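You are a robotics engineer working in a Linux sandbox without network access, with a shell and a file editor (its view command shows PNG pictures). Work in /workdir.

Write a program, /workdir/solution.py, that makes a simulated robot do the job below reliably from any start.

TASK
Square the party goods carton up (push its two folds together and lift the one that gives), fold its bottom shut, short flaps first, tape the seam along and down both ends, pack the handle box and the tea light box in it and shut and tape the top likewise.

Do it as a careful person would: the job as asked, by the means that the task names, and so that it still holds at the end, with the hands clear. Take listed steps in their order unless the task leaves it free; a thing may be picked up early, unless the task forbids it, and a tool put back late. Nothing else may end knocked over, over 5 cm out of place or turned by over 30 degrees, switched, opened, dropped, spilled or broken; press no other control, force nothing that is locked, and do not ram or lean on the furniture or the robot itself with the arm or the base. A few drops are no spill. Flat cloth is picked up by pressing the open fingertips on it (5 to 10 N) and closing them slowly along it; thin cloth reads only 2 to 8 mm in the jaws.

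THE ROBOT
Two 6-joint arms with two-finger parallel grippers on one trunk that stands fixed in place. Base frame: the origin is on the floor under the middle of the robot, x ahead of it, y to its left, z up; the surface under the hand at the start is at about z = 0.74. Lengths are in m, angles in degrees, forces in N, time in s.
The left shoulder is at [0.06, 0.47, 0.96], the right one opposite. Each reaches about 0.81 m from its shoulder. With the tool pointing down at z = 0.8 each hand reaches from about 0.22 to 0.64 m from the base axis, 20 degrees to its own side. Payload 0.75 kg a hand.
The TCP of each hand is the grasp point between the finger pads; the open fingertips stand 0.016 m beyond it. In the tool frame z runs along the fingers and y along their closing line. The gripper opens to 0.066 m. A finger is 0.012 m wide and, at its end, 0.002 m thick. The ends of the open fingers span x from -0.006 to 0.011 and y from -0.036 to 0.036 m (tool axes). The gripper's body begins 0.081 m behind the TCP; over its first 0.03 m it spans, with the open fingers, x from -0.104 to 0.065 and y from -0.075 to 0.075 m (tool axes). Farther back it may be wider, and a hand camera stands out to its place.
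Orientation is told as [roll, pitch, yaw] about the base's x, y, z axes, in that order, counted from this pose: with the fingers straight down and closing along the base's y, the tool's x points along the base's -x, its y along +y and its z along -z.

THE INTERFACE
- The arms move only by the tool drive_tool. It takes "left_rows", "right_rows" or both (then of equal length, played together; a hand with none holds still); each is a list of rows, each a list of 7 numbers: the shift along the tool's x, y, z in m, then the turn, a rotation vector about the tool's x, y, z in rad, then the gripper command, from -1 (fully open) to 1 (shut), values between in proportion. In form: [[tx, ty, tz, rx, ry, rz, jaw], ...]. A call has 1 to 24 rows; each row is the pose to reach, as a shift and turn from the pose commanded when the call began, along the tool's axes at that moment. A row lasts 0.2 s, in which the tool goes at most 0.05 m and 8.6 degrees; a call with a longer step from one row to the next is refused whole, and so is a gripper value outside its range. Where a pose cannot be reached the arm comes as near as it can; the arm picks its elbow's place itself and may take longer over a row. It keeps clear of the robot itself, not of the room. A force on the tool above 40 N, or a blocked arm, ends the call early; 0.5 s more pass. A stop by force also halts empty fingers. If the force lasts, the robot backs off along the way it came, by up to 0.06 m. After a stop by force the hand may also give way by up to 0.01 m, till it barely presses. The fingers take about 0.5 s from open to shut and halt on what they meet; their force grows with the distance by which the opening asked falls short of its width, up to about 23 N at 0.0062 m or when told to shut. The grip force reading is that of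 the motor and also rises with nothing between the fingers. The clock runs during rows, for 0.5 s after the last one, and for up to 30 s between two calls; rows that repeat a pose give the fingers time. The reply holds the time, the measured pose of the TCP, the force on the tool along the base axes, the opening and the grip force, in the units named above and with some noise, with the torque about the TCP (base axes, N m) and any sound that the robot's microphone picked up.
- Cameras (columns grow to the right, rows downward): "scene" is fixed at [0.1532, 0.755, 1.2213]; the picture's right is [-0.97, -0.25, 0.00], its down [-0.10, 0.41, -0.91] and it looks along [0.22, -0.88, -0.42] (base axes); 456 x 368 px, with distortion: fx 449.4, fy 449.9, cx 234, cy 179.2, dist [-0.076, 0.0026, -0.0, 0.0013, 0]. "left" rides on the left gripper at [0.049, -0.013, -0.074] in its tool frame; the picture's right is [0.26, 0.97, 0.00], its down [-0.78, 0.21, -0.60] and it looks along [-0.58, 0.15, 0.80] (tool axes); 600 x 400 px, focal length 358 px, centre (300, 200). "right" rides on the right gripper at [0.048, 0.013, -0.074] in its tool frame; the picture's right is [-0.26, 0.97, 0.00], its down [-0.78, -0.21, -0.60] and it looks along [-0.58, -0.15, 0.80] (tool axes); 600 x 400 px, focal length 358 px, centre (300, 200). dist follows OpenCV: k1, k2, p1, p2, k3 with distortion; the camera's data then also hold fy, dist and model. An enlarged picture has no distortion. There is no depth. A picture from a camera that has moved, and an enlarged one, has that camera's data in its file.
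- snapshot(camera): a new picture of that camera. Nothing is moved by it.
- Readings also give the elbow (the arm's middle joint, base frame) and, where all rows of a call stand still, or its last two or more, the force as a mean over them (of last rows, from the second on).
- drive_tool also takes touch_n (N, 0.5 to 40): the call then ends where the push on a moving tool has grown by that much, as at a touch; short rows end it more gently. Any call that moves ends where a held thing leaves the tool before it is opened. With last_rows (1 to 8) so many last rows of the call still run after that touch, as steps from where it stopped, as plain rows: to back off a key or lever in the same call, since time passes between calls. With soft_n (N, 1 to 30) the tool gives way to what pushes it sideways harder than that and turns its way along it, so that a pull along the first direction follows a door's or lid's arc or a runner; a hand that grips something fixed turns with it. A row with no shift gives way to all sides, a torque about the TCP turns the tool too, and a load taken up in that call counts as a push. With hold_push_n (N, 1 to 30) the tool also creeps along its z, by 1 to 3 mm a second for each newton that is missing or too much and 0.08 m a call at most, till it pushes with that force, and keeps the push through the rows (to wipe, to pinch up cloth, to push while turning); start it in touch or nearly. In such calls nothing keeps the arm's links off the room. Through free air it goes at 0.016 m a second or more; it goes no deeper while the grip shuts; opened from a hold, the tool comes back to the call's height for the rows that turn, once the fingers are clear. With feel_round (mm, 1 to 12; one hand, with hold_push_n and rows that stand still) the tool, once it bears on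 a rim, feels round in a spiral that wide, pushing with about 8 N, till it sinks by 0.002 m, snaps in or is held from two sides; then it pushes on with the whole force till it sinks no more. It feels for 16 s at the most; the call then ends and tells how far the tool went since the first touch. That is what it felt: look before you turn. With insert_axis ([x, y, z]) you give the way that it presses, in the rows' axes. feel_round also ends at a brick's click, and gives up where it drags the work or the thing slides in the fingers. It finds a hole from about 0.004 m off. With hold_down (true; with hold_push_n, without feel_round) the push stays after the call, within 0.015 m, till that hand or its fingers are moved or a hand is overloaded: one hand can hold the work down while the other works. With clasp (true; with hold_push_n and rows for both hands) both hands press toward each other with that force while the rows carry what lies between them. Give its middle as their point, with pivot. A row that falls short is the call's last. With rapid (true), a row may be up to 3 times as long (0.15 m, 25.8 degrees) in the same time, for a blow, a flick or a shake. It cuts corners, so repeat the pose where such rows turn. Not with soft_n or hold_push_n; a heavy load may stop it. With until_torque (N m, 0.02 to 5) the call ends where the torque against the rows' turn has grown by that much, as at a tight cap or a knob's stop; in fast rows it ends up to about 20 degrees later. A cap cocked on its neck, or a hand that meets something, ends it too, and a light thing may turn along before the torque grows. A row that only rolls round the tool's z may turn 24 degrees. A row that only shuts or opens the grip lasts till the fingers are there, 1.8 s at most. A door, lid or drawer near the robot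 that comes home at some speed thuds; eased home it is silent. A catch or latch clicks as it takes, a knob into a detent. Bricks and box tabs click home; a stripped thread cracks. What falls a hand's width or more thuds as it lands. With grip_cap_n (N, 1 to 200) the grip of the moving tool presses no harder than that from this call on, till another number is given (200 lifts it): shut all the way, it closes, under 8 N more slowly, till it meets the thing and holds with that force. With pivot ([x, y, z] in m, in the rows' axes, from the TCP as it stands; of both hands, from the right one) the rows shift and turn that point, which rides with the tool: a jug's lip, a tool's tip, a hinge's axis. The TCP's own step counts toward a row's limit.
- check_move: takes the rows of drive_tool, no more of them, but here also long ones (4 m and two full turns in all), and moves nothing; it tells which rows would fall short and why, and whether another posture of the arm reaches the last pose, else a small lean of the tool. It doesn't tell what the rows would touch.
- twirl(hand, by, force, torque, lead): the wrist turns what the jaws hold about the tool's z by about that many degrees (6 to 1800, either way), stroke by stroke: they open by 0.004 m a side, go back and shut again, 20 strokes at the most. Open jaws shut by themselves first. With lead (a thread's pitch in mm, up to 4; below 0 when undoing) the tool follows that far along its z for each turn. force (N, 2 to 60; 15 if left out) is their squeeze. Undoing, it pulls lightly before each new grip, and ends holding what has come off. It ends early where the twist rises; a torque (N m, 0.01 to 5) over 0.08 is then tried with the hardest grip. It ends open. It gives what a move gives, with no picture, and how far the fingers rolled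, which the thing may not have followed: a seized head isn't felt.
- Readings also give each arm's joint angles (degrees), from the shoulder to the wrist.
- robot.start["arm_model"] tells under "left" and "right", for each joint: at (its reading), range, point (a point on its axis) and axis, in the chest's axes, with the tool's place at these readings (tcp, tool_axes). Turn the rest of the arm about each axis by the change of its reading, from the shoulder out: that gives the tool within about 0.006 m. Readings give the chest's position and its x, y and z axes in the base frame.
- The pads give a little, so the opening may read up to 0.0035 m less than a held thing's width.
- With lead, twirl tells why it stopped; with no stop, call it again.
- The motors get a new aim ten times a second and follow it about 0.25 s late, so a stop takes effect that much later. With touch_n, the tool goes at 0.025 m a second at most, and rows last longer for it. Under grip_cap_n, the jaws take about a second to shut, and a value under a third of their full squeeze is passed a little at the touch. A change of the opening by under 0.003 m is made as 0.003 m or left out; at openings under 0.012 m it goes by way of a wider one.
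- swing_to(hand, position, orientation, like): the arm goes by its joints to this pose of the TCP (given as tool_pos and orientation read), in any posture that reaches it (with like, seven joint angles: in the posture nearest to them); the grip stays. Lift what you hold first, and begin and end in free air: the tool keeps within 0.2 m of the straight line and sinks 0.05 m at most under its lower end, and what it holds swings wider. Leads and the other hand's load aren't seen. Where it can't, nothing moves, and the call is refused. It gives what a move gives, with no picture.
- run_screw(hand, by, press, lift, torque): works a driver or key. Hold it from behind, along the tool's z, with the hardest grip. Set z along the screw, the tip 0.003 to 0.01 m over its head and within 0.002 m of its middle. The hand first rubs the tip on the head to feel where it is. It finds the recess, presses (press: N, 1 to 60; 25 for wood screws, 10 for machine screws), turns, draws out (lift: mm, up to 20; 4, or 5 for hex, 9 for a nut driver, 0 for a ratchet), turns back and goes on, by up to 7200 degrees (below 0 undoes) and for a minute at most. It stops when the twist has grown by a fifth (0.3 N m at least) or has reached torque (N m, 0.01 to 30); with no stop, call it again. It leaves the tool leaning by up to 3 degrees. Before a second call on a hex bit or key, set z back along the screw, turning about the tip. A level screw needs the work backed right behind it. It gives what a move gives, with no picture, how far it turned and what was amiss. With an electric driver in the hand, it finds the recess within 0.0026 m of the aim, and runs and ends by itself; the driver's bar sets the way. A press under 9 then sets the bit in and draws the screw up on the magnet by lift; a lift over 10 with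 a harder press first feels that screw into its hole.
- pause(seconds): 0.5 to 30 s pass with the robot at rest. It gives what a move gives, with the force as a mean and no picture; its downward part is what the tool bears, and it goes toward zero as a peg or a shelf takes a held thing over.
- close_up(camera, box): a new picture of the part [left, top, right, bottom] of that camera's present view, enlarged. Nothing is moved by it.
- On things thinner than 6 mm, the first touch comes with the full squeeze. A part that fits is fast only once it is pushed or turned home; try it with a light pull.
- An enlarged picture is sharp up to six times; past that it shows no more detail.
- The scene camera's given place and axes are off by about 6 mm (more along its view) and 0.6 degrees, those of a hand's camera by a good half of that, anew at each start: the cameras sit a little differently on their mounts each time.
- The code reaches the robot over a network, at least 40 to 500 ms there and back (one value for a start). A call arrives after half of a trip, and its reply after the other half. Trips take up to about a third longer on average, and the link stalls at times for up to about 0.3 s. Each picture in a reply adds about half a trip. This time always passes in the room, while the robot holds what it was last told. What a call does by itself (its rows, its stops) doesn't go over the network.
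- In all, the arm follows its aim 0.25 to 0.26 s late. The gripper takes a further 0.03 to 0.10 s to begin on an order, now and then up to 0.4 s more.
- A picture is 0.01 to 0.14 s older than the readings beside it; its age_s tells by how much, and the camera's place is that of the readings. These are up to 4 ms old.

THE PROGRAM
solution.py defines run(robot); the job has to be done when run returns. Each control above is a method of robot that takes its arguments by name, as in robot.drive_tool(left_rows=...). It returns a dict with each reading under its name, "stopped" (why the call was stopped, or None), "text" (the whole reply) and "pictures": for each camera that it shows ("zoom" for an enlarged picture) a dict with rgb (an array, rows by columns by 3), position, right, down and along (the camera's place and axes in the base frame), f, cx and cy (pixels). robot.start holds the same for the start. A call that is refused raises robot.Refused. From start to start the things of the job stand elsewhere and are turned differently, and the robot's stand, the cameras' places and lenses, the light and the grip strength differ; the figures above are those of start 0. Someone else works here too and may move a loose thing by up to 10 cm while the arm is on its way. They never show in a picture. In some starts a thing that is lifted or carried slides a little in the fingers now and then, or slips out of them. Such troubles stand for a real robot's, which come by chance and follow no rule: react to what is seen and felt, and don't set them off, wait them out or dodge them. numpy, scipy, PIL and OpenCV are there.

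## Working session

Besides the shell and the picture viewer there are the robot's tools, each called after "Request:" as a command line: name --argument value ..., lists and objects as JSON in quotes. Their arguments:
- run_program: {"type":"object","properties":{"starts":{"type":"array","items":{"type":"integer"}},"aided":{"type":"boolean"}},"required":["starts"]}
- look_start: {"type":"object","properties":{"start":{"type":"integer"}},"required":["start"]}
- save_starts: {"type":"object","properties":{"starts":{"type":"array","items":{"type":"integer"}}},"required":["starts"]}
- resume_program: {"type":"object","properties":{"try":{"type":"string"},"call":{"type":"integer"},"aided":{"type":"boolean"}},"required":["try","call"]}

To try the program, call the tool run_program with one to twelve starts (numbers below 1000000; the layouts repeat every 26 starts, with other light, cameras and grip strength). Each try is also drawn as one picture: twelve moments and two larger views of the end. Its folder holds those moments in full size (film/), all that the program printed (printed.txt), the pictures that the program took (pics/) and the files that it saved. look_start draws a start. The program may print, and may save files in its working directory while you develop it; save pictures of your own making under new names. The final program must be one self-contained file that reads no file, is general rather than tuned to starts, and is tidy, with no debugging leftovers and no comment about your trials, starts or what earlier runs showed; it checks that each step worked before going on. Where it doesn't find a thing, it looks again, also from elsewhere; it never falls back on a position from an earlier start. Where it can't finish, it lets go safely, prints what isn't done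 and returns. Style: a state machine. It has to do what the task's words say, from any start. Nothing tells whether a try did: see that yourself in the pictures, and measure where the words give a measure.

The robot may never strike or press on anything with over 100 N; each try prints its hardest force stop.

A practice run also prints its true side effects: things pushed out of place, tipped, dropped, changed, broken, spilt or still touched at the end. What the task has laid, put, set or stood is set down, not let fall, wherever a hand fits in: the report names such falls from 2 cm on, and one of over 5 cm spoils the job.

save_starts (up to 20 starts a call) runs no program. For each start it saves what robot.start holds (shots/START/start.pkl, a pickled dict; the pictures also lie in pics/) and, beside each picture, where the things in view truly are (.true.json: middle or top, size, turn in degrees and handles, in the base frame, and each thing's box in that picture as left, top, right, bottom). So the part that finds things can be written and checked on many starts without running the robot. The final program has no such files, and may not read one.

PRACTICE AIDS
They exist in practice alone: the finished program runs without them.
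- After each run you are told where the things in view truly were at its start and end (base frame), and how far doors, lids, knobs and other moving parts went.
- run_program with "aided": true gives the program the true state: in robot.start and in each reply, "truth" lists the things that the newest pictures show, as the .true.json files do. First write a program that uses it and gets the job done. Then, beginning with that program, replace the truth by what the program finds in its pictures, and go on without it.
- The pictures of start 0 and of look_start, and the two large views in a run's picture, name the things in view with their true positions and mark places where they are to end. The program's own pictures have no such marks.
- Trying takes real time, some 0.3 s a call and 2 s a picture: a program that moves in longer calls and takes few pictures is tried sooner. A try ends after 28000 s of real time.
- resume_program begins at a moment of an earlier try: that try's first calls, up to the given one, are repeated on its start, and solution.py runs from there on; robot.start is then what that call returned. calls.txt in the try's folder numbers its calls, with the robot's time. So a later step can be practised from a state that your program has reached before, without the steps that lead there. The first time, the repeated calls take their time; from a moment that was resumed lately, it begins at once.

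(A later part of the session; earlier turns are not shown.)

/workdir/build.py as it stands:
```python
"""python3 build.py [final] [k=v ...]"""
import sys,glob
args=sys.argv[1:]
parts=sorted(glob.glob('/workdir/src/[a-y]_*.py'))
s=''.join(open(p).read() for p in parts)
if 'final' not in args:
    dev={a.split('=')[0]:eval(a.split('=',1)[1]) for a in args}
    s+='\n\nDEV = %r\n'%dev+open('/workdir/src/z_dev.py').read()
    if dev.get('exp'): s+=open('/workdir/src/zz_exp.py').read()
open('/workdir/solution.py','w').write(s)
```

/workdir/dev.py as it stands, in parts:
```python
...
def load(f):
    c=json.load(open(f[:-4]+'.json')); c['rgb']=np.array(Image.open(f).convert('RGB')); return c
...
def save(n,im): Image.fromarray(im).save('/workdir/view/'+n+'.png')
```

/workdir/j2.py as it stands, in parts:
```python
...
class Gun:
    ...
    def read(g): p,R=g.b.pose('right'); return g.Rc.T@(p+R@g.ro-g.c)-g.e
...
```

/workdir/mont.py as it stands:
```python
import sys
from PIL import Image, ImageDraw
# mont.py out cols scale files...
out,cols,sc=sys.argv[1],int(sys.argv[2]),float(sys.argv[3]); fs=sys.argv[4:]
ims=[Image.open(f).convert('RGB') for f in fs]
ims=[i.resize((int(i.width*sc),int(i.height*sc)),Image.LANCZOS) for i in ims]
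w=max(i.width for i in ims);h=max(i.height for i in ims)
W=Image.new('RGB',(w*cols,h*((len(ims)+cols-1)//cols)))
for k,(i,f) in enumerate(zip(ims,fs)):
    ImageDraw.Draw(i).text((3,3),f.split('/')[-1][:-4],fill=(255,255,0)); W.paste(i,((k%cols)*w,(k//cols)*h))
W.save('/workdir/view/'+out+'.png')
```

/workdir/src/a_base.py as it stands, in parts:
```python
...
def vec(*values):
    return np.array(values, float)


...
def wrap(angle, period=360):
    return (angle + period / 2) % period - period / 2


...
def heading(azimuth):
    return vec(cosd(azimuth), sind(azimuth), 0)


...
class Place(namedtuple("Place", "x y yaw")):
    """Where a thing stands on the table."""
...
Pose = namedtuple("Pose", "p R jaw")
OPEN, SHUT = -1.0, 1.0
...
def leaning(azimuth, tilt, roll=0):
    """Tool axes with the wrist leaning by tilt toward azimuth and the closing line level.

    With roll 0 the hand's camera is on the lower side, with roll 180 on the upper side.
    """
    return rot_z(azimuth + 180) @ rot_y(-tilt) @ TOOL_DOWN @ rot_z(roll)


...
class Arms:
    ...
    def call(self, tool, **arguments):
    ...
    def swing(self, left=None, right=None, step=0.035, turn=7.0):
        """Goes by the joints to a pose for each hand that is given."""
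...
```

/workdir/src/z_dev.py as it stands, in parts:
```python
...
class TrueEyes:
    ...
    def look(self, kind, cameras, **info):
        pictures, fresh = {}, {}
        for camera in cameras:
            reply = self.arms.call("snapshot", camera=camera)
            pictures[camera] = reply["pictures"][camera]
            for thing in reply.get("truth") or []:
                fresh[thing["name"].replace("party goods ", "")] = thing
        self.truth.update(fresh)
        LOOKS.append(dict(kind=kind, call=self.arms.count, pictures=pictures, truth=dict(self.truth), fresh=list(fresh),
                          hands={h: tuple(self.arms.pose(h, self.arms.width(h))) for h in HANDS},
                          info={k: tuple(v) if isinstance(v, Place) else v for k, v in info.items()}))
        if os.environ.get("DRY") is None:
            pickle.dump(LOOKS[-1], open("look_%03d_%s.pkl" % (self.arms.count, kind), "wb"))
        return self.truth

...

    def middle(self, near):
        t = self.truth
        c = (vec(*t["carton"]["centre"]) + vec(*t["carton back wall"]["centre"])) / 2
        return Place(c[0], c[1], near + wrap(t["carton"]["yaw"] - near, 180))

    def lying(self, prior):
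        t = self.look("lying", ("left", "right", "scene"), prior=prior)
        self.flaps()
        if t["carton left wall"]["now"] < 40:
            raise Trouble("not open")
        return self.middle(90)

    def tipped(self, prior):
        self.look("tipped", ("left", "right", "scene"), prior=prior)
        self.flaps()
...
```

```bash
cd /workdir; head -60 runs/065_start7/printed.txt; ls runs/065_start7 runs/065_start7/pics | head -150
```

```text
== [47] stand_up t=73
    C [0.384, -0.054, 0.742] -89.0 0 bbf=0 btf=0 bw=107 fbf=0 ftf=0 lbf=0 ltf=0 lw=73 rbf=-0 rtf=-0 rw=73
span -0.0096
span -0.0103
== [60] fold_short_flaps t=100
    C [0.29, -0.04, 0.886] -88.0 90 bbf=0 btf=0 bw=94 fbf=0 ftf=0 lbf=-0 ltf=0 lw=86 rbf=0 rtf=-0 rw=86
== [71] turn_for_taping t=153
    C [0.287, -0.042, 0.886] -88.0 90 bbf=-1 btf=0 bw=92 fbf=-1 ftf=0 lbf=106 ltf=0 lw=88 rbf=106 rtf=-0 rw=88
flap 0.0026
== [83] turn_for_taping t=175
    C [0.342, -0.212, 0.886] -13.0 90 bbf=-1 btf=0 bw=92 fbf=-1 ftf=1 lbf=101 ltf=0 lw=88 rbf=101 rtf=-0 rw=88
== [87] fold_long_flaps t=179
== [96] take_gun t=203
== [107] tape t=229
    C [0.346, -0.211, 0.886] -11.0 90 bbf=90 btf=-1 bw=92 fbf=90 ftf=3 lbf=93 ltf=0 lw=88 rbf=94 rtf=-0 rw=88
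roller [0.108 0.038 0.208] [0.001 0.    0.003]
[118] (-166, 929, 20) true [-158    2  929] read [-161    2  927] T-0.06 w22.0  C [ 0 -2]
[120] (-156, 897, 12) true [-149   -1  899] read [-151    1  895] T-0.01 w22.0  C [ 0 -2]
[122] (-100, 897, 12) true [-138    6  888] read [-117   13  884] T0.33 w22.7  C [ 0 -2]
[124] (-93, 897, 12) true [-140    8  889] read [-115   14  886] T0.61 w22.9  C [ 0 -2]
[126] (-89, 921, 14) true [-138   14  910] read [-113   18  906] T0.94 w23.1  C [ 0 -1]
[128] (-90, 944, 18) true [-135   10  936] read [-112   16  931] T0.86 w23.1  C [ 0 -1]
[130] (-91, 965, 22) true [-115   -4  962] read [-94   2 957] T-0.07 w22.9  C [ 0 -2]
[132] (-73, 957, 25) true [-96  -2 961] read [-77   1 957] T0.09 w22.4  rip C [ 0 -2]
[134] (-60, 942, 27) true [-92   0 961] read [-69  -3 953] T0.41 w22.9  C [ 0 -2]
[136] (-60, 936, 27) true [-92  -4 961] read [-68  -6 953] T0.50 w23.1  C [ 0 -2]
[138] (-35, 931, 28) true [-79   3 960] read [-53  -2 951] T0.99 w23.1  C [ 0 -2]
[145] (-10, 928, 33) true [-58   6 961] read [-29  -2 948] T1.17 w23.1  rip C [-1  0]
[147] (15, 926, 39) true [-30   7 961] read [ -1  -3 945] T0.97 w23.1  rip C [-1  0]
[149] (40, 923, 44) true [ -4   9 960] read [ 26  -4 942] T0.94 w23.1  rip C [-1  0]
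[151] (65, 919, 50) true [ 23   8 960] read [ 52  -4 938] T0.98 w23.1  rip C [-1  0]
[153] (90, 916, 55) true [ 46  10 961] read [ 75  -1 934] T1.23 w23.1  rip C [-1  0]
[155] (115, 915, 61) true [ 75   9 959] read [102  -1 932] T0.92 w23.1  rip C [-1  0]
[157] (140, 911, 66) true [103  10 960] read [127   1 929] T1.14 w23.1  rip C [-1  0]
[159] (148, 914, 66) true [111  11 961] read [136   0 929] T0.89 w23.1  rip C [-1  0]
[161] (156, 914, 66) true [120   8 959] read [145  -1 929] T1.06 w23.1  C [-1  0]
[163] (164, 914, 66) true [161  14 901] read [164   2 912] T-0.41 w23.1  C [-1  0]
[165] (159, 946, 66) true [159  15 924] read [162   2 935] T-0.66 w23.1  C [-1  0]
[167] (114, 946, 66) true [129  13 922] read [132   0 933] T-1.09 w23.1  rip C [-1  1]
[169] (109, 924, 66) true [130  10 905] read [132  -3 915] T-1.21 w23.1  rip C [-1  1]
[171] (107, 901, 66) true [128   8 885] read [132  -5 893] T-1.39 w23.1  C [-1  1]
[173] (164, 904, 66) true [159  14 891] read [163   0 901] T-0.50 w23.1  C [-1  1]
[175] (190, 1019, 55) true [197  13 997] read [ 195    0 1011] T-0.39 w23.1  snap C [-1  1]
== [177] return_gun t=316
== [185] turn_over t=346
    C [0.357, -0.219, 0.886] -7.0 90 bbf=90 btf=1 bw=92 fbf=90 ftf=1 lbf=93 ltf=0 lw=88 rbf=94 rtf=-0 rw=88
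span -0.0081
span -0.0065
== [200] turn_back t=386
    C [0.36, -0.213, 0.802] 168.0 90 bbf=90 btf=0 bw=92 fbf=90 ftf=0 lbf=93 ltf=0 lw=88 rbf=94 rtf=-0 rw=88
flap 0.0026
== [211] turn_back t=407
    C [0.278, -0.057, 0.802] 93.0 90 bbf=90 btf=0 bw=92 fbf=90 ftf=2 lbf=93 ltf=0 lw=88 rbf=94 rtf=-0 rw=88
flap 0.0026
== [222] turn_back t=424
    C [0.275, -0.048, 0.802] 92.0 90 bbf=90 btf=0 bw=92 fbf=90 ftf=0 lbf=93 ltf=0 lw=88 rbf=94 rtf=-0 rw=88
flap 0.0026
== [233] turn_back t=442
    C [0.278, -0.043, 0.802] 92.0 90 bbf=90 btf=0 bw=92 fbf=90 ftf=1 lbf=93 ltf=0 lw=88 rbf=94 rtf=-0 rw=88
flap 0.0033
runs/065_start7:
at_047_stand_up.pkl
at_060_fold_short_flaps.pkl
at_071_turn_for_taping.pkl
at_083_turn_for_taping.pkl
at_087_fold_long_flaps.pkl
at_096_take_gun.pkl
at_107_tape.pkl
at_177_return_gun.pkl
at_185_turn_over.pkl
at_200_turn_back.pkl
at_211_turn_back.pkl
at_222_turn_back.pkl
at_233_turn_back.pkl
at_245_turn_back.pkl
calls.txt
film
film.png
look_051_lying.pkl
look_064_standing.pkl
look_076_standing.pkl
look_087_standing.pkl
look_101_gun_below.pkl
look_116_roller.pkl
look_190_standing.pkl
look_204_standing.pkl
look_215_standing.pkl
look_226_standing.pkl
look_237_standing.pkl
look_249_standing.pkl
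pics
printed.txt
solution.py
trace.txt

runs/065_start7/pics:
064_left.json
064_left.png
065_right.json
065_right.png
066_scene.json
066_scene.png
081_left.json
081_left.png
082_right.json
082_right.png
083_scene.json
083_scene.png
097_left.json
097_left.png
098_right.json
098_right.png
099_scene.json
099_scene.png
109_left.json
109_left.png
110_right.json
110_right.png
111_scene.json
111_scene.png
128_right.json
128_right.png
143_left.json
143_left.png
144_right.json
144_right.png
145_scene.json
145_scene.png
147_right.json
147_right.png
149_right.json
149_right.png
151_right.json
151_right.png
153_right.json
153_right.png
155_right.json
155_right.png
157_right.json
157_right.png
159_right.json
159_right.png
162_right.json
162_right.png
164_right.json
164_right.png
166_right.json
166_right.png
168_right.json
168_right.png
176_right.json
176_right.png
178_right.json
178_right.png
180_right.json
180_right.png
182_right.json
182_right.png
184_right.json
184_right.png
187_right.json
187_right.png
189_right.json
189_right.png
191_right.json
191_right.png
193_right.json
193_right.png
195_right.json
195_right.png
197_right.json
197_right.png
199_right.json
199_right.png
201_right.json
201_right.png
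203_right.json
203_right.png
205_right.json
205_right.png
208_right.json
208_right.png
223_left.json
223_left.png
224_right.json
224_right.png
225_scene.json
225_scene.png
238_left.json
238_left.png
239_right.json
239_right.png
240_scene.json
240_scene.png
249_left.json
249_left.png
250_right.json
250_right.png
251_scene.json
251_scene.png
260_left.json
260_left.png
261_right.json
261_right.png
262_scene.json
262_scene.png
271_left.json
271_left.png
272_right.json
272_right.png
```

View /workdir/runs/065_start7/film.png

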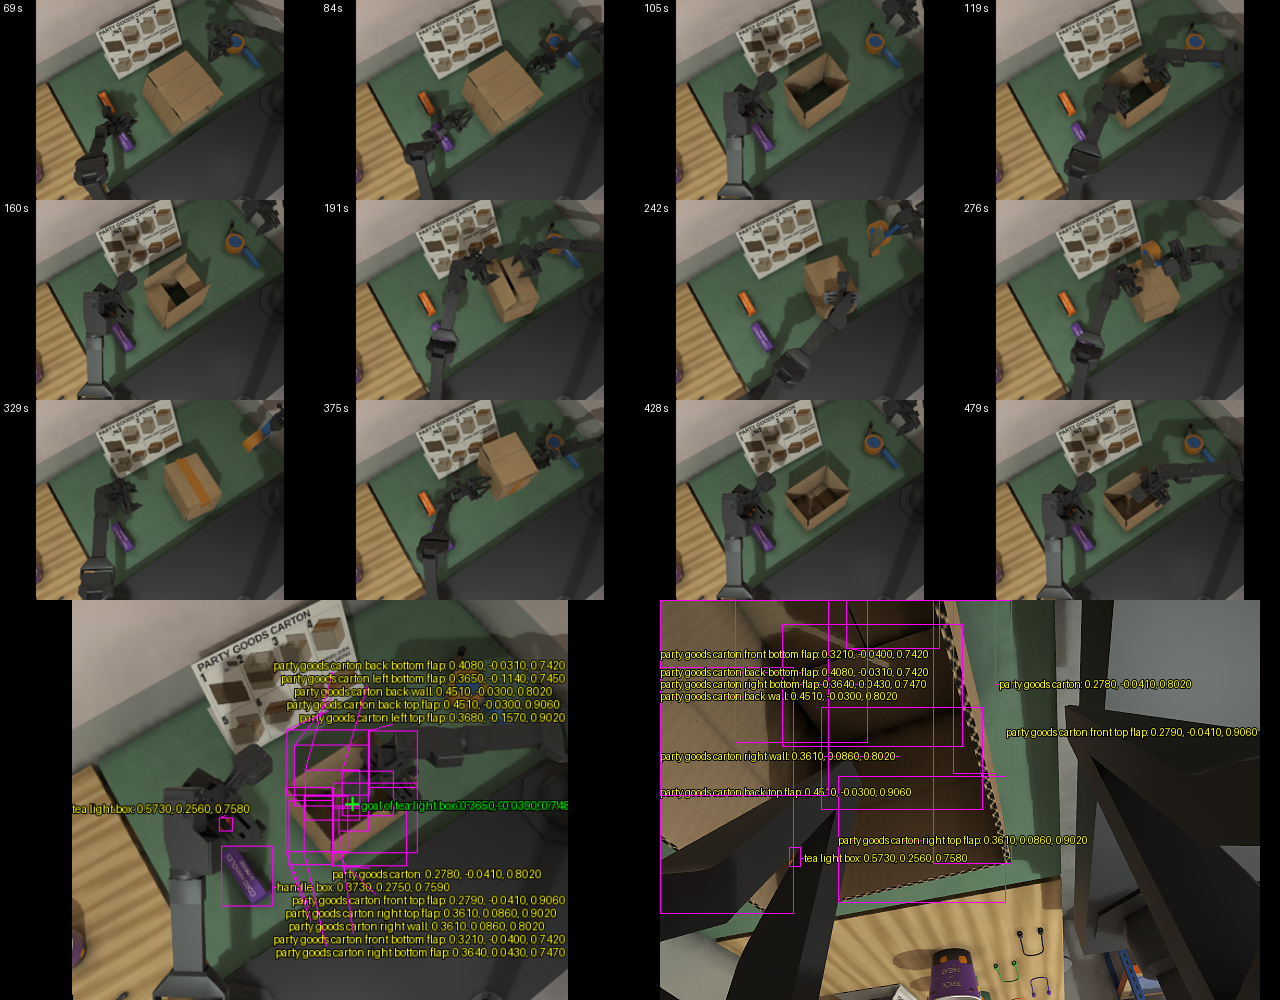

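```bash
cd /workdir; python3 - <<'E'
import pickle
for n in (204,215,226,237,249):
    L=pickle.load(open(f'runs/065_start7/look_{n}_standing.pkl','rb'))
    t=L['truth']; print(n, L['info'], t['carton']['centre'], t['carton back wall']['centre'], 'carton back wall' in L['fresh'], [k for k in L['fresh']])
E
python3 mont.py a 3 0.75 runs/065_start7/pics/22[345]_*.png runs/065_start7/pics/23[89]_*.png runs/065_start7/pics/240_*.png; tail -40 runs/065_start7/trace.txt
```

```text
204 {'prior': (0.375, -0.125, 167), 'end': 'top'} [0.36, -0.213, 0.802] [0.385, -0.048, 0.886] False ['carton', 'handle box', 'tea light box', 'carton front top flap', 'carton back top flap', 'carton left top flap', 'carton right top flap', 'carton inside']
215 {'prior': (0.365, -0.045, 90), 'end': 'top'} [0.278, -0.057, 0.802] [0.385, -0.048, 0.886] False ['carton', 'handle box', 'carton inside', 'tea light box', 'carton right top flap', 'carton left top flap', 'carton front top flap', 'carton back top flap', 'carton right wall', 'carton left wall']
226 {'prior': (0.365, -0.045, 90), 'end': 'top'} [0.275, -0.048, 0.802] [0.385, -0.048, 0.886] False ['carton', 'handle box', 'carton inside', 'tea light box', 'carton right top flap', 'carton left top flap', 'carton front top flap', 'carton back top flap', 'carton right wall', 'carton left wall']
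237 {'prior': (0.365, -0.045, 90), 'end': 'top'} [0.278, -0.043, 0.802] [0.385, -0.048, 0.886] False ['carton', 'handle box', 'carton inside', 'tea light box', 'carton right top flap', 'carton left top flap', 'carton front top flap', 'carton back top flap', 'carton right wall', 'carton left wall']
249 {'prior': (0.365, -0.045, 90), 'end': 'top'} [0.281, -0.042, 0.802] [0.385, -0.048, 0.886] False ['carton', 'handle box', 'carton inside', 'tea light box', 'carton right top flap', 'carton left top flap', 'carton front top flap', 'carton back top flap', 'carton right wall', 'carton left wall']
[206] steer:461 r (355 -214 993) d(1 3 5) F(0 0 3) w66  
[207] steer:462 r (355 -215 923) d(1 2 5) F(1 1 3) w66  
[208] steer:463 r (354 -215 922) d(0 2 4) F(2 0 3) w3  
[209] steer:468 r (276 -46 925) d(-1 0 3) F(-4 -7 2) w3  
[210] steer:471 r (277 -46 924) d(-1 1 2) F(-1 -2 2) w66  
[211] steer:472 r (276 -49 990) d(-1 -2 -12) F(0 2 -4) w66  
[212] watch:820 l (341 221 1182) d(1 2 -2) F(2 -1 -0) w66 r (345 -371 1177) d(5 -3 -7) F(2 1 -2) w66  
[216] steer:460 r (245 -57 997) d(1 0 4) F(1 1 2) w66  
[217] steer:461 r (245 -57 992) d(1 -0 3) F(1 2 3) w66  
[218] steer:462 r (246 -56 924) d(1 1 4) F(0 -0 3) w66  
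[219] steer:463 r (246 -56 922) d(1 1 3) F(-1 -3 2) w3  
[220] steer:468 r (275 -46 925) d(-3 -1 2) F(-5 -7 -1) w3  
[221] steer:471 r (276 -46 926) d(-1 -1 2) F(-3 -4 -1) w66  
[222] steer:472 r (278 -44 995) d(0 1 -9) F(1 2 -4) w66  
[223] watch:820 l (340 221 1183) d(0 2 -1) F(2 -1 1) w66 r (341 -371 1181) d(1 -2 -3) F(6 2 5) w66  
[227] steer:460 r (243 -50 999) d(-1 1 6) F(0 -0 3) w66  
[228] steer:461 r (243 -51 992) d(-1 1 5) F(0 2 3) w66  
[229] steer:462 r (245 -53 924) d(2 -0 7) F(0 1 3) w66  
[230] steer:463 r (247 -53 923) d(3 -1 6) F(0 -2 3) w3  
[231] steer:468 r (277 -46 923) d(-2 -0 2) F(-5 -7 -2) w3  
[232] steer:471 r (278 -46 923) d(-1 -0 2) F(-3 -5 -1) w66  
[233] steer:472 r (279 -46 989) d(0 0 -12) F(0 0 -5) w66  
[234] watch:820 l (340 221 1184) d(-0 3 0) F(1 -1 1) w66 r (344 -370 1181) d(4 -1 -3) F(3 0 1) w66  
[238] steer:460 r (244 -47 997) d(-1 1 4) F(0 -1 3) w66  
[239] steer:461 r (244 -47 994) d(-1 3 5) F(0 1 3) w66  
[240] steer:462 r (264 -46 948) d(18 4 29) F(5 -1 28) w66  
[241] steer:463 r (248 -47 925) d(2 2 6) F(1 1 4) w3  
[242] steer:468 r (273 -44 925) d(-6 2 2) F(-4 -3 4) w3  
[243] steer:470 r (280 -45 925) d(-4 1 2) F(-5 -7 1) w3  
[244] steer:471 r (284 -48 924) d(-1 -1 1) F(-3 -6 -1) w66  
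[245] steer:472 r (284 -47 990) d(-0 -1 -13) F(1 1 -4) w66  
[246] watch:820 l (340 222 1184) d(-0 3 1) F(-1 -0 0) w66 r (344 -371 1177) d(4 -2 -6) F(4 1 -1) w66  
[250] steer:460 r (246 -48 998) d(0 -1 5) F(0 -1 4) w66  
[251] steer:461 r (247 -45 993) d(1 -0 5) F(-0 0 3) w66  
[252] steer:462 r (266 -43 948) d(20 2 30) F(4 -3 28) w66  
[253] steer:463 r (251 -45 925) d(5 1 7) F(1 1 5) w3  
[254] steer:468 r (275 -44 926) d(-3 -0 4) F(-6 -6 3) w3  
[255] steer:470 r (277 -44 926) d(-5 1 4) F(-6 -7 1) w3  
[256] steer:471 r (282 -46 923) d(0 -1 1) F(-2 -5 -0) w66  
[257] steer:472 r (282 -46 991) d(1 -1 -11) F(1 2 -4) w66  
```

View /workdir/view/a.png

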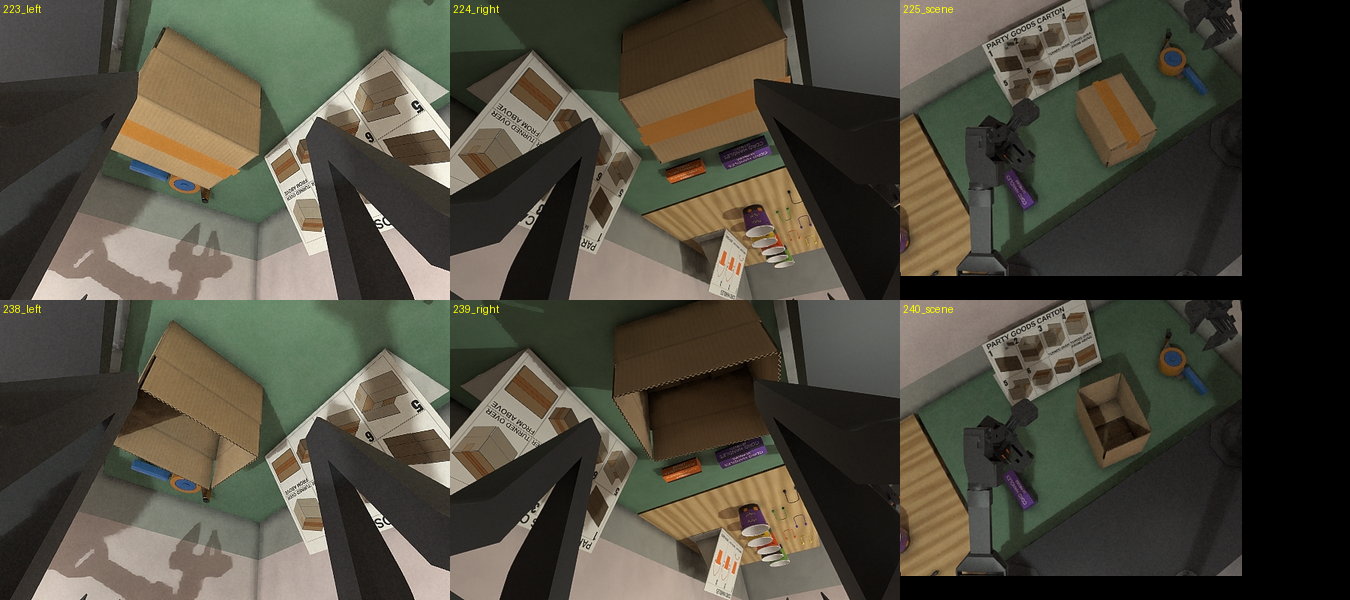

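```bash
cd /workdir; ls runs/065_start7/film; python3 mont.py a 2 1.0 runs/065_start7/pics/249_left.png runs/065_start7/pics/250_right.png runs/065_start7/pics/271_left.png runs/065_start7/pics/272_right.png
```

```text
00_69s.png
01_84s.png
02_105s.png
03_119s.png
04_160s.png
05_191s.png
06_242s.png
07_276s.png
08_329s.png
09_375s.png
10_428s.png
11_479s.png
```

View /workdir/view/a.png

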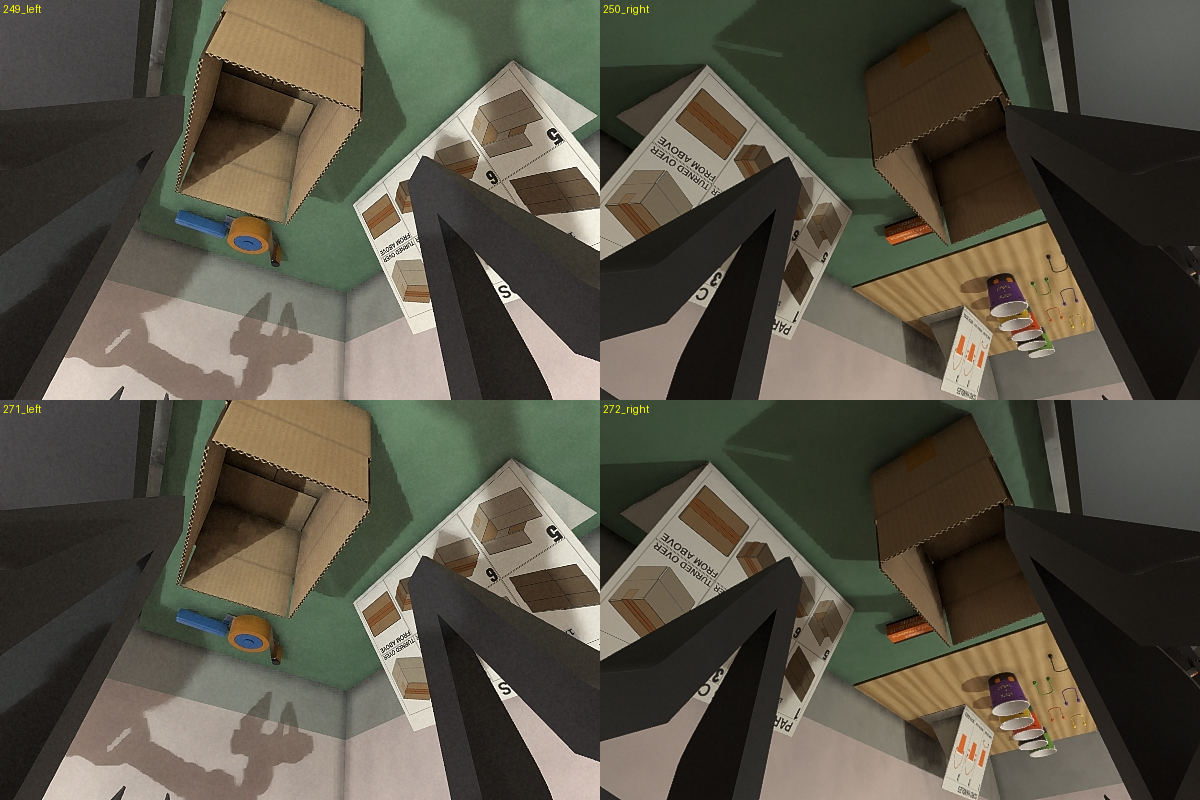

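```bash
cd /workdir; cat > src/zz_exp.py <<'E'


def experiment(job):
    arms = job.arms
    arms.swing(left=Pose(vec(0.36, 0.26, 0.93), leaning(100, 40), OPEN), right=Pose(vec(0.36, -0.35, 0.93), leaning(260, 40), OPEN))
    for c in ("left", "right"):
        arms.call("snapshot", camera=c)
E
python3 - <<'E'
import re
s=open('/workdir/src/z_dev.py').read()
old=s[s.index("    def middle(self, near):"):s.index("    def lying(self, prior):")]
new='''    def middle(self, near):
        t = self.truth
        front, normal = vec(*t["carton"]["centre"]), heading(t["carton"]["yaw"] + 90)
        if t["carton"].get("tilt", 0) < 45:
            c = (front + vec(*t["carton back wall"]["centre"])) / 2
        else:
            rest = np.mean([t[k]["centre"] for k in self.fresh if k.startswith("carton ") and "centre" in t[k]], axis=0)
            side = np.sign((rest - front) @ normal)
            c = front + side * 0.0868 * normal
            if "carton back wall" in self.fresh:
                c = (front + vec(*t["carton back wall"]["centre"])) / 2
        return Place(c[0], c[1], near + wrap(t["carton"]["yaw"] - near, 180))

'''
s=s.replace(old,new).replace("        self.truth.update(fresh)\n","        self.truth.update(fresh)\n        self.fresh = list(fresh)\n")
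open('/workdir/src/z_dev.py','w').write(s)
E
python3 build.py "resume=('065',211)" exp=1; sed -n 205,215p runs/065_start7/calls.txt | cut -c1-150
```

```text
205 394.2 s drive_tool
206 395.2 s drive_tool
207 397.0 s drive_tool
208 399.3 s drive_tool
209 403.5 s drive_tool
210 405.3 s drive_tool
211 406.9 s drive_tool
212 410.4 s drive_tool
213 410.5 s snapshot
214 410.6 s snapshot
215 410.8 s snapshot
```

Request:
resume_program --try "065_start7" --call 211 --aided true

```text
start 7: the program ran to its end; ended at 412 s after 4 calls; force stops 0; side effects: none; picture: runs/066_start7/film.png
truly, at the start (base frame, m): party goods carton middle [0.387, -0.025, 0.742], turned -90.0 degrees; handle box middle [0.359, 0.245, 0.759], turned -70.0 degrees; party goods carton inside top [0.332, -0.025, 0.828], turned -90.0 degrees; tea light box middle [0.573, 0.256, 0.758], turned 177.0 degrees; party goods carton left bottom flap middle [0.287, 0.011, 0.749], turned to 0.0 degrees (shut 90.0, open 0.0); party goods carton front bottom flap middle [0.283, -0.025, 0.742], turned to 0.0 degrees (shut 90.0, open 0.0); party goods carton back bottom flap middle [0.282, -0.194, 0.752], turned to 0.0 degrees (shut 90.0, open 0.0); party goods carton left wall middle [0.387, 0.01, 0.749], turned to 2.0 degrees (shut 90.0, open 0.0); party goods carton back wall middle [0.386, -0.195, 0.752], turned to 178.0 degrees (shut 90.0, open 0.0); party goods carton left top flap middle [0.487, 0.009, 0.749], turned to 0.0 degrees (shut 90.0, open 0.0); party goods carton front top flap middle [0.491, -0.026, 0.742], turned to 0.0 degrees (shut 90.0, open 0.0); party goods carton back top flap middle [0.49, -0.196, 0.752], turned to 0.0 degrees (shut 90.0, open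 0.0)
truly, at the end (base frame, m): party goods carton middle [0.277, -0.054, 0.802], turned 93.0 degrees; handle box middle [0.373, 0.275, 0.759], turned 1.0 degrees; party goods carton inside top [0.364, -0.049, 0.748], turned 93.0 degrees; tea light box middle [0.573, 0.256, 0.758], turned 177.0 degrees; party goods carton left top flap middle [0.37, -0.168, 0.902], turned to -0.0 degrees (shut 90.0, open 0.0); party goods carton right top flap middle [0.357, 0.076, 0.902], turned to 0.0 degrees (shut 90.0, open 0.0); party goods carton left wall middle [0.37, -0.168, 0.802], turned to 87.7 degrees (shut 90.0, open 0.0); party goods carton right wall middle [0.357, 0.076, 0.802], turned to 87.7 degrees (shut 90.0, open 0.0); blue tape gun middle [0.442, -0.533, 0.769], turned -3.0 degrees; party goods carton left bottom flap middle [0.366, -0.125, 0.746], turned to 89.9 degrees (shut 90.0, open 0.0); party goods carton right bottom flap middle [0.361, 0.033, 0.746], turned to 89.9 degrees (shut 90.0, open 0.0); party goods carton front top flap middle [0.278, -0.054, 0.906], turned to 1.4 degrees (shut 90.0, open 0.0); party goods carton back top flap middle [0.45, -0.038, 0.906], turned to -0.2 degrees (shut 90.0, open 0.0); party goods carton back wall middle [0.45, -0.038, 0.802], turned to 92.3 degrees (shut 90.0, open 0.0); party goods carton front bottom flap middle [0.32, -0.052, 0.742], turned to 90.1 degrees (shut 90.0, open 0.0); party goods carton back bottom flap middle [0.407, -0.04, 0.742], turned to 90.2 degrees (shut 90.0, open 0.0)
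truly, parts that move: party goods carton left bottom flap turns from 90 (shut) to 0 (open) degrees: 0 at the start, 0 to 152.5 on the way, 89.9 at the end; party goods carton front bottom flap turns from 90 (shut) to 0 (open) degrees: 0 at the start, -1.4 to 90.4 on the way, 90.1 at the end; party goods carton back bottom flap turns from 90 (shut) to 0 (open) degrees: 0 at the start, -1.4 to 90.4 on the way, 90.2 at the end; party goods carton left wall turns from 90 (shut) to 0 (open) degrees: 2 at the start, 2 to 93.3 on the way, 87.7 at the end; party goods carton back wall turns from 90 (shut) to 0 (open) degrees: 178 at the start, 86.8 to 178 on the way, 92.3 at the end; party goods carton left top flap turns from 90 (shut) to 0 (open) degrees: 0 at the start, 0 to 0 on the way, -0 at the end; party goods carton front top flap turns from 90 (shut) to 0 (open) degrees: 0 at the start, -1 to 5 on the way, 1.4 at the end; party goods carton back top flap turns from 90 (shut) to 0 (open) degrees: 0 at the start, -2.7 to 4.5 on the way, -0.2 at the end
```

```bash
cd /workdir; python3 mont.py a 2 1.0 runs/066_start7/pics/*.png
```

```text
(no output)
```

View /workdir/view/a.png

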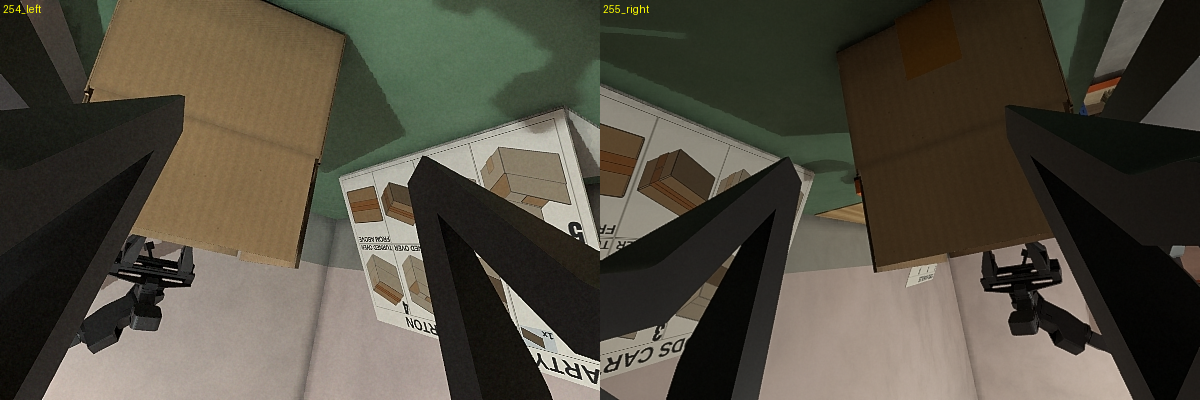

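```bash
cd /workdir; grep -l "rip" runs/*/printed.txt; for r in $(grep -l " rip" runs/*/printed.txt | head -12); do echo "== $r"; grep -B3 -m1 " rip" $r | cut -c1-200; done
```

```text
runs/004_start17/printed.txt
runs/038_start7/printed.txt
runs/039_start7/printed.txt
runs/041_start7/printed.txt
runs/045_start7/printed.txt
runs/051_start7/printed.txt
runs/052_start7/printed.txt
runs/064_start7/printed.txt
runs/065_start7/printed.txt
== runs/038_start7/printed.txt
right joints allow a turn about the tool's z of: [270.0, -70.0]
chest position: [-0.0003, -0.0002, 0.9602]
chest axes: [[1.0, 0.0, 0.0002], [0.0, 1.0, 0.0001], [-0.0002, -0.0001, 1.0]]
heard: rip
== runs/039_start7/printed.txt
[173] press0.020 roller [   1 -137  890] F [ 0 -5 -8]   w22.4    C [0.253, -0.03, 0.886] -124.0 90 bbf=88 fbf=90
[176] press0.025 roller [   2 -136  889] F [ 0 -5 -8]   w22.7    C [0.253, -0.03, 0.886] -124.0 90 bbf=88 fbf=90
[179] press0.030 roller [   3 -136  888] F [ 0 -6 -7]   w22.9    C [0.253, -0.03, 0.886] -124.0 90 bbf=88 fbf=90
[182] press0.035 roller [   3 -136  886] F [-1 -7 -9]  heard: rip w23.1    C [0.253, -0.03, 0.886] -124.0 90 bbf=88 fbf=90
== runs/041_start7/printed.txt
[171] press roller [   5 -134  895] F [  0 -10  -8]  heard: rip w23.1    C [0.253, -0.029, 0.887] -124.0 90 bbf=88 fbf=90
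== runs/051_start7/printed.txt
[337]  [-100  945] 30 true [-106    5  936] read [-101    5  936] w21.8   [30 -4]
[339]  [-100  958] 35 true [-105    1  944] read [-101    3  945] w21.8   [30 -4]
[341]  [-90 955] 38 true [-105    9  945] read [-99   6 946] w21.8   [30 -4]
[343]  [-80 942] 40 true [-105   14  938] read [-92   9 936] w22.0 rip  [30 -4]
== runs/052_start7/printed.txt
      left [ -5. -53. 947.] [-3.  2. 18.]
[331]  [-95 920] 28 true [-140   13  923] read [-114   15  913] w22.9   [ 0 -1]
      left [ -5. -53. 947.] [-3.  2. 17.]
[333]  [-95 935] 28 true [-132    9  949] read [-108   11  939] w22.9 rip  [ 0 -1]
== runs/064_start7/printed.txt
[139] (-156, 894, 18) true [-150   -4  899] read [-151   -4  898] T-0.28 w21.8  carton [-1  4] L [ 86   2 955]
[141] (-111, 894, 18, (4, 0)) true [-144    0  888] read [-123    8  884] T0.68 w22.9  carton [-1  4] L [ 86   2 956]
[143] (-111, 919, 19, (4, 0)) true [-140    1  909] read [-118    8  904] T0.75 w22.9  carton [-1  4] L [ 86   2 956]
[145] (-111, 944, 22, (4, 0)) true [-135   -2  934] read [-114    5  929] T0.67 w22.9  rip carton [-1  4] L [ 86   3 956]
== runs/065_start7/printed.txt
[126] (-89, 921, 14) true [-138   14  910] read [-113   18  906] T0.94 w23.1  C [ 0 -1]
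[128] (-90, 944, 18) true [-135   10  936] read [-112   16  931] T0.86 w23.1  C [ 0 -1]
[130] (-91, 965, 22) true [-115   -4  962] read [-94   2 957] T-0.07 w22.9  C [ 0 -2]
[132] (-73, 957, 25) true [-96  -2 961] read [-77   1 957] T0.09 w22.4  rip C [ 0 -2]
```

```bash
cd /workdir; python3 - <<'E'
from PIL import Image
import glob
a=Image.open('runs/065_start7/film/07_276s.png'); print(a.size)
E
python3 mont.py a 3 0.75 runs/065_start7/pics/143_left.png runs/065_start7/pics/144_right.png runs/065_start7/pics/15[1357]_right.png
```

```text
(640, 400)
```

View /workdir/view/a.png

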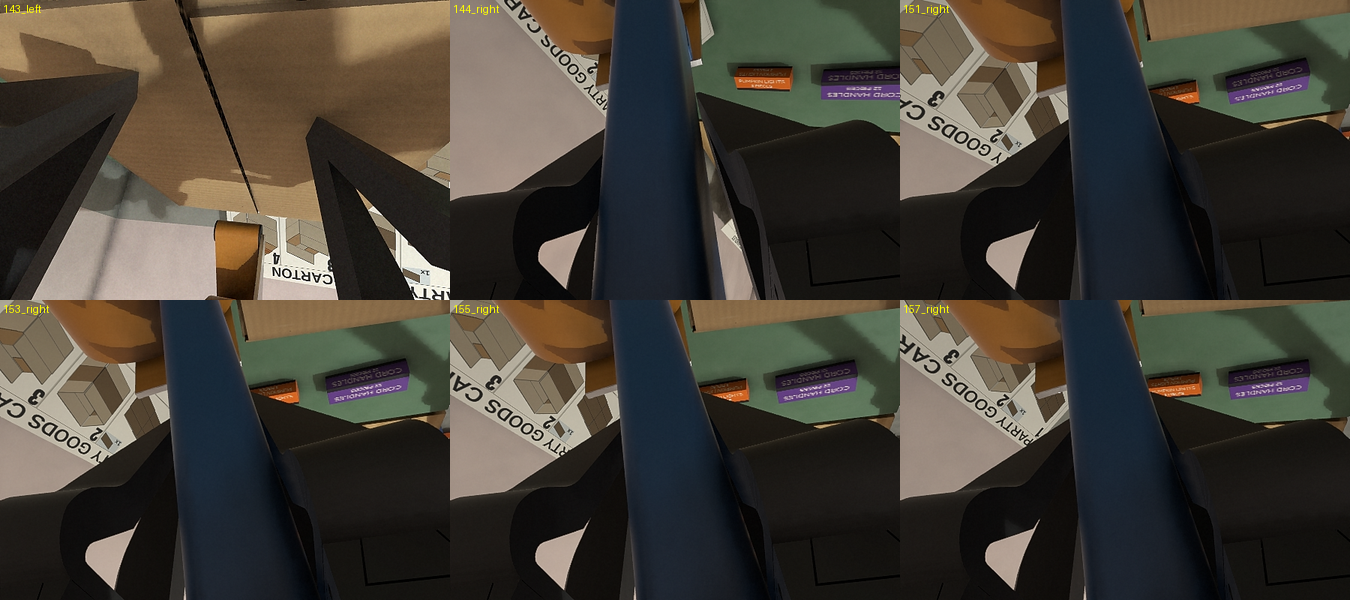

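```bash
cd /workdir; python3 - <<'E'
import pickle,glob,numpy as np,cv2
from PIL import Image
L=pickle.load(open('runs/065_start7/look_101_gun_below.pkl','rb'))
print(L['truth']['blue tape gun'])
ims=[L['pictures']['right']['rgb']]
for f in sorted(glob.glob('runs/05[78]_*/look_*_gun.pkl'))[:1]:
    L2=pickle.load(open(f,'rb')); ims.append(L2['pictures']['right']['rgb'])
Image.fromarray(np.hstack(ims)).save('view/a.png')
E
grep -n -A45 "def experiment\|def run" runs/041_start7/solution.py | tail -70 | cut -c1-170; tail -30 runs/041_start7/printed.txt | cut -c1-170
```

```text
{'name': 'blue tape gun', 'centre': [0.438, -0.541, 0.769], 'size': [0.307, 0.125, 0.058], 'yaw': -3.0, 'tilt': 0, 'foot_top_z': [0.74, 0.798], 'handles': [[0.344, -0.553, 0.769]]}
3:def run(robot):
4-    b=Bot(robot,False); d=restore(b,'/workdir/runs/036_start7/state.pkl'); b.only=['front bottom','back bottom']
5-    b.call('pause',seconds=0.5)
6-    c,Rc=sframe(b); zt=0.9465
7-    G=Gun(b,(c,Rc),1,V(0.0354,-0.0239,0.2447)); G.e=d['e']
8-    yw=-0.1235-0.012
9-    G.go([((0,yw,0.91),-20)],step=0.005,hold=1)
10-    G.go([((0,yw+0.04,0.91),-20)],step=0.005,hold=2); G.rep('press')
11-    G.go([((0,yw-0.005,0.91),-20)],step=0.005,hold=1); G.rep('ease')
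12-    G.go([((0,yw-0.005,0.975),-20),((0,-0.11,0.975),-20)],step=0.005,hold=1); G.rep('over')
13-    zz(b,c+Rc@V(0,-0.12,zt),0.15)
14-    G.go([((0,-0.11,0.95),-20)],step=0.005,hold=1); G.rep('down')
15-    G.go([((0,-0.02,0.95),-20)],step=0.005,hold=1); G.rep('along')
16-    G.go([((0,-0.02,0.975),-20)],step=0.005,hold=1); G.rep('up')
17-    b.go(left=(b.cmd['left'][0]+V(0,0,0.04),None),step=0.01,hold=1); rep(b,'left up',['left'])
18-    b.go(left=(b.cmd['left'][0]+V(0.0,0.2,0.1),None),hold=1)
19-    G.go([((0,0.03,0.975),-30)],step=0.005,hold=1); G.rep('skip')
20-    zz(b,c+Rc@V(0,-0.0,zt),0.15)
21-    G.go([((0,0.03,0.955),-30)],step=0.005,hold=1); G.rep('down')
22-    G.go([((0,0.1,0.955),-30)],step=0.005,hold=1); G.rep('along')
23-    G.go([((0,0.16,0.96),-35)],step=0.005,hold=1); G.rep('out')
24-    zz(b,c+Rc@V(0,0.05,zt),0.17)
25-    for f,z in ((-45,0.96),(-52,0.96),(-52,0.95),(-52,0.94)):
26-        G.go([((0,0.16,z),f)],astep=3,hold=1); G.rep('lean')
27-    zz(b,c+Rc@V(0,0.05,zt),0.17)
28-    G.go([((0,0.16,1.02),-45),((0,-0.05,1.02),-30),((0,-0.22,1.0),-20)],hold=1); G.rep('away')
29-    zz(b,c+Rc@V(0,0.0,zt),0.17)
30-    p,R=b.cmd['right']; b.go(right=(p,R@Rz(80)),hold=2); print(b.q('right')); b.snap('right')
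31-    dump(b,e=G.e)
[171] press roller [   5 -134  895] F [  0 -10  -8]  heard: rip w23.1    C [0.253, -0.029, 0.887] -124.0 90 bbf=88 fbf=90
[174] ease roller [   7 -140  909] F [0 5 0]   w21.8    C [0.253, -0.03, 0.886] -124.0 90 bbf=88 fbf=90
[177] over roller [   5 -117  972] F [  1  -4 -10]   w21.8    C [0.253, -0.03, 0.886] -124.0 90 bbf=88 fbf=90
[181] down roller [  2 -92 961] F [2 4 4]  heard: snap, rip w22.2    C [0.253, -0.03, 0.886] -124.0 90 bbf=90 fbf=90
[184] along roller [  3  -5 959] F [ 0 -4 -4]  heard: snap, rip w22.4    C [0.253, -0.03, 0.886] -124.0 90 bbf=90 fbf=90
[187] up roller [  4 -20 974] F [ -1  -6 -10]   w21.8    C [0.253, -0.03, 0.886] -124.0 90 bbf=90 fbf=90
[189] left up  l[369 -17 959] F[-6  4 -2]     C [0.253, -0.03, 0.886] -124.0 90 bbf=90 fbf=90
[193] skip roller [  7  32 965] F [0 9 2]   w21.8    C [0.253, -0.03, 0.886] -124.0 90 bbf=90 fbf=90
[197] down roller [  5  43 960] F [1 6 4]  heard: rip w22.2    C [0.253, -0.03, 0.886] -124.0 90 bbf=90 fbf=90
[200] along roller [  5 109 960] F [ 0 -7 -6]   w22.0    C [0.253, -0.03, 0.886] -124.0 90 bbf=90 fbf=90
[203] out roller [  8 154 948] F [-1 -8 -8]  heard: snap w21.8    C [0.253, -0.03, 0.886] -124.0 90 bbf=90 fbf=90
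[207] lean roller [  3 167 967] F [1 4 8]   w21.8    C [0.252, -0.03, 0.886] -124.0 90 bbf=90 fbf=90
[210] lean roller [ -1 171 985] F [ 1 -3 13]   w21.8    C [0.251, -0.029, 0.886] -124.0 90 bbf=90 fbf=90
[213] lean roller [ -1 184 998] F [ 2 -3 10]   w23.1    C [0.251, -0.029, 0.886] -124.0 90 bbf=90 fbf=90
[216] lean roller [  -1  188 1003] F [ 1 -1 14]   w23.1    C [0.253, -0.027, 0.888] -124.0 90 bbf=90 fbf=90
[220] away roller [  -4 -220 1005] F [0 2 0]   w21.8    C [0.251, -0.029, 0.886] -124.0 90 bbf=90 fbf=90
[ 30.2 -39.5  91.3  17.2 112.8 -28.6]
```

View /workdir/view/a.png

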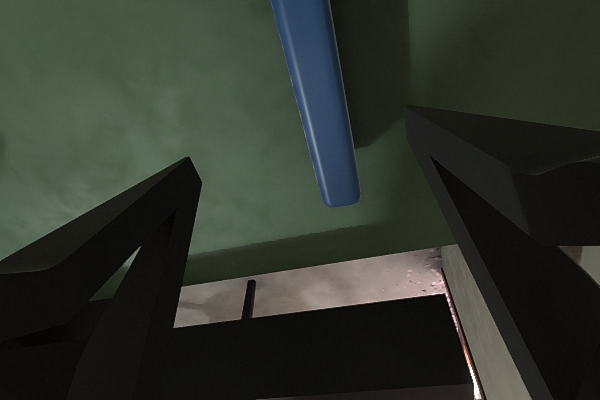

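```bash
cd /workdir; ls runs/*/look_*gun.pkl; python3 - <<'E'
import pickle,glob,numpy as np,cv2
from PIL import Image
f=sorted(glob.glob('runs/*/look_*_gun.pkl'))[-1]
L=pickle.load(open(f,'rb')); P=L['pictures']['right']; g=L['truth']['blue tape gun']; print(g)
import math
a=math.radians(g['yaw']); R=np.array([[math.cos(a),-math.sin(a),0],[math.sin(a),math.cos(a),0],[0,0,1]])
o=np.array(g['handles'][0])+R@np.array([0.13,0.0265,0])
xs,ys=np.meshgrid(np.linspace(-0.22,0.18,1000),np.linspace(0.12,-0.12,600))
pts=o+np.stack([xs,ys,0*xs+0.029],-1)@R.T
d=pts-np.array(P['position']); z=d@np.array(P['along'])
u=P['cx']+P['f']*(d@np.array(P['right']))/z; v=P['cy']+P['f']*(d@np.array(P['down']))/z
im=cv2.remap(P['rgb'],u.astype('f4'),v.astype('f4'),cv2.INTER_CUBIC)
im=(255*(im/255.)**0.6).astype('u1')
Image.fromarray(np.vstack([im,np.pad(P['rgb'],((0,0),(0,400),(0,0)))])).save('view/a.png')
L=pickle.load(open('runs/065_start7/look_116_roller.pkl','rb')); print(L['truth']['blue tape gun'], L['hands']['right'])
E
```

```text
runs/054_start7/look_003_gun.pkl
{'name': 'blue tape gun', 'centre': [0.438, -0.541, 0.769], 'size': [0.307, 0.125, 0.058], 'yaw': -3.0, 'tilt': 0, 'foot_top_z': [0.74, 0.798], 'handles': [[0.344, -0.553, 0.769]]}
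{'name': 'blue tape gun', 'centre': [0.495, -0.176, 1.114], 'size': [0.307, 0.125, 0.058], 'yaw': -9.0, 'tilt': 90, 'foot_top_z': [0.948, 1.279], 'handles': [[0.438, -0.167, 1.189]]} (array([ 0.4411, -0.1466,  1.1882]), array([[-0.01295462, -0.85258314,  0.52243101],
       [-0.92774581,  0.20514166,  0.31177653],
       [-0.37298778, -0.48064424, -0.79363797]]), 0.022)
```

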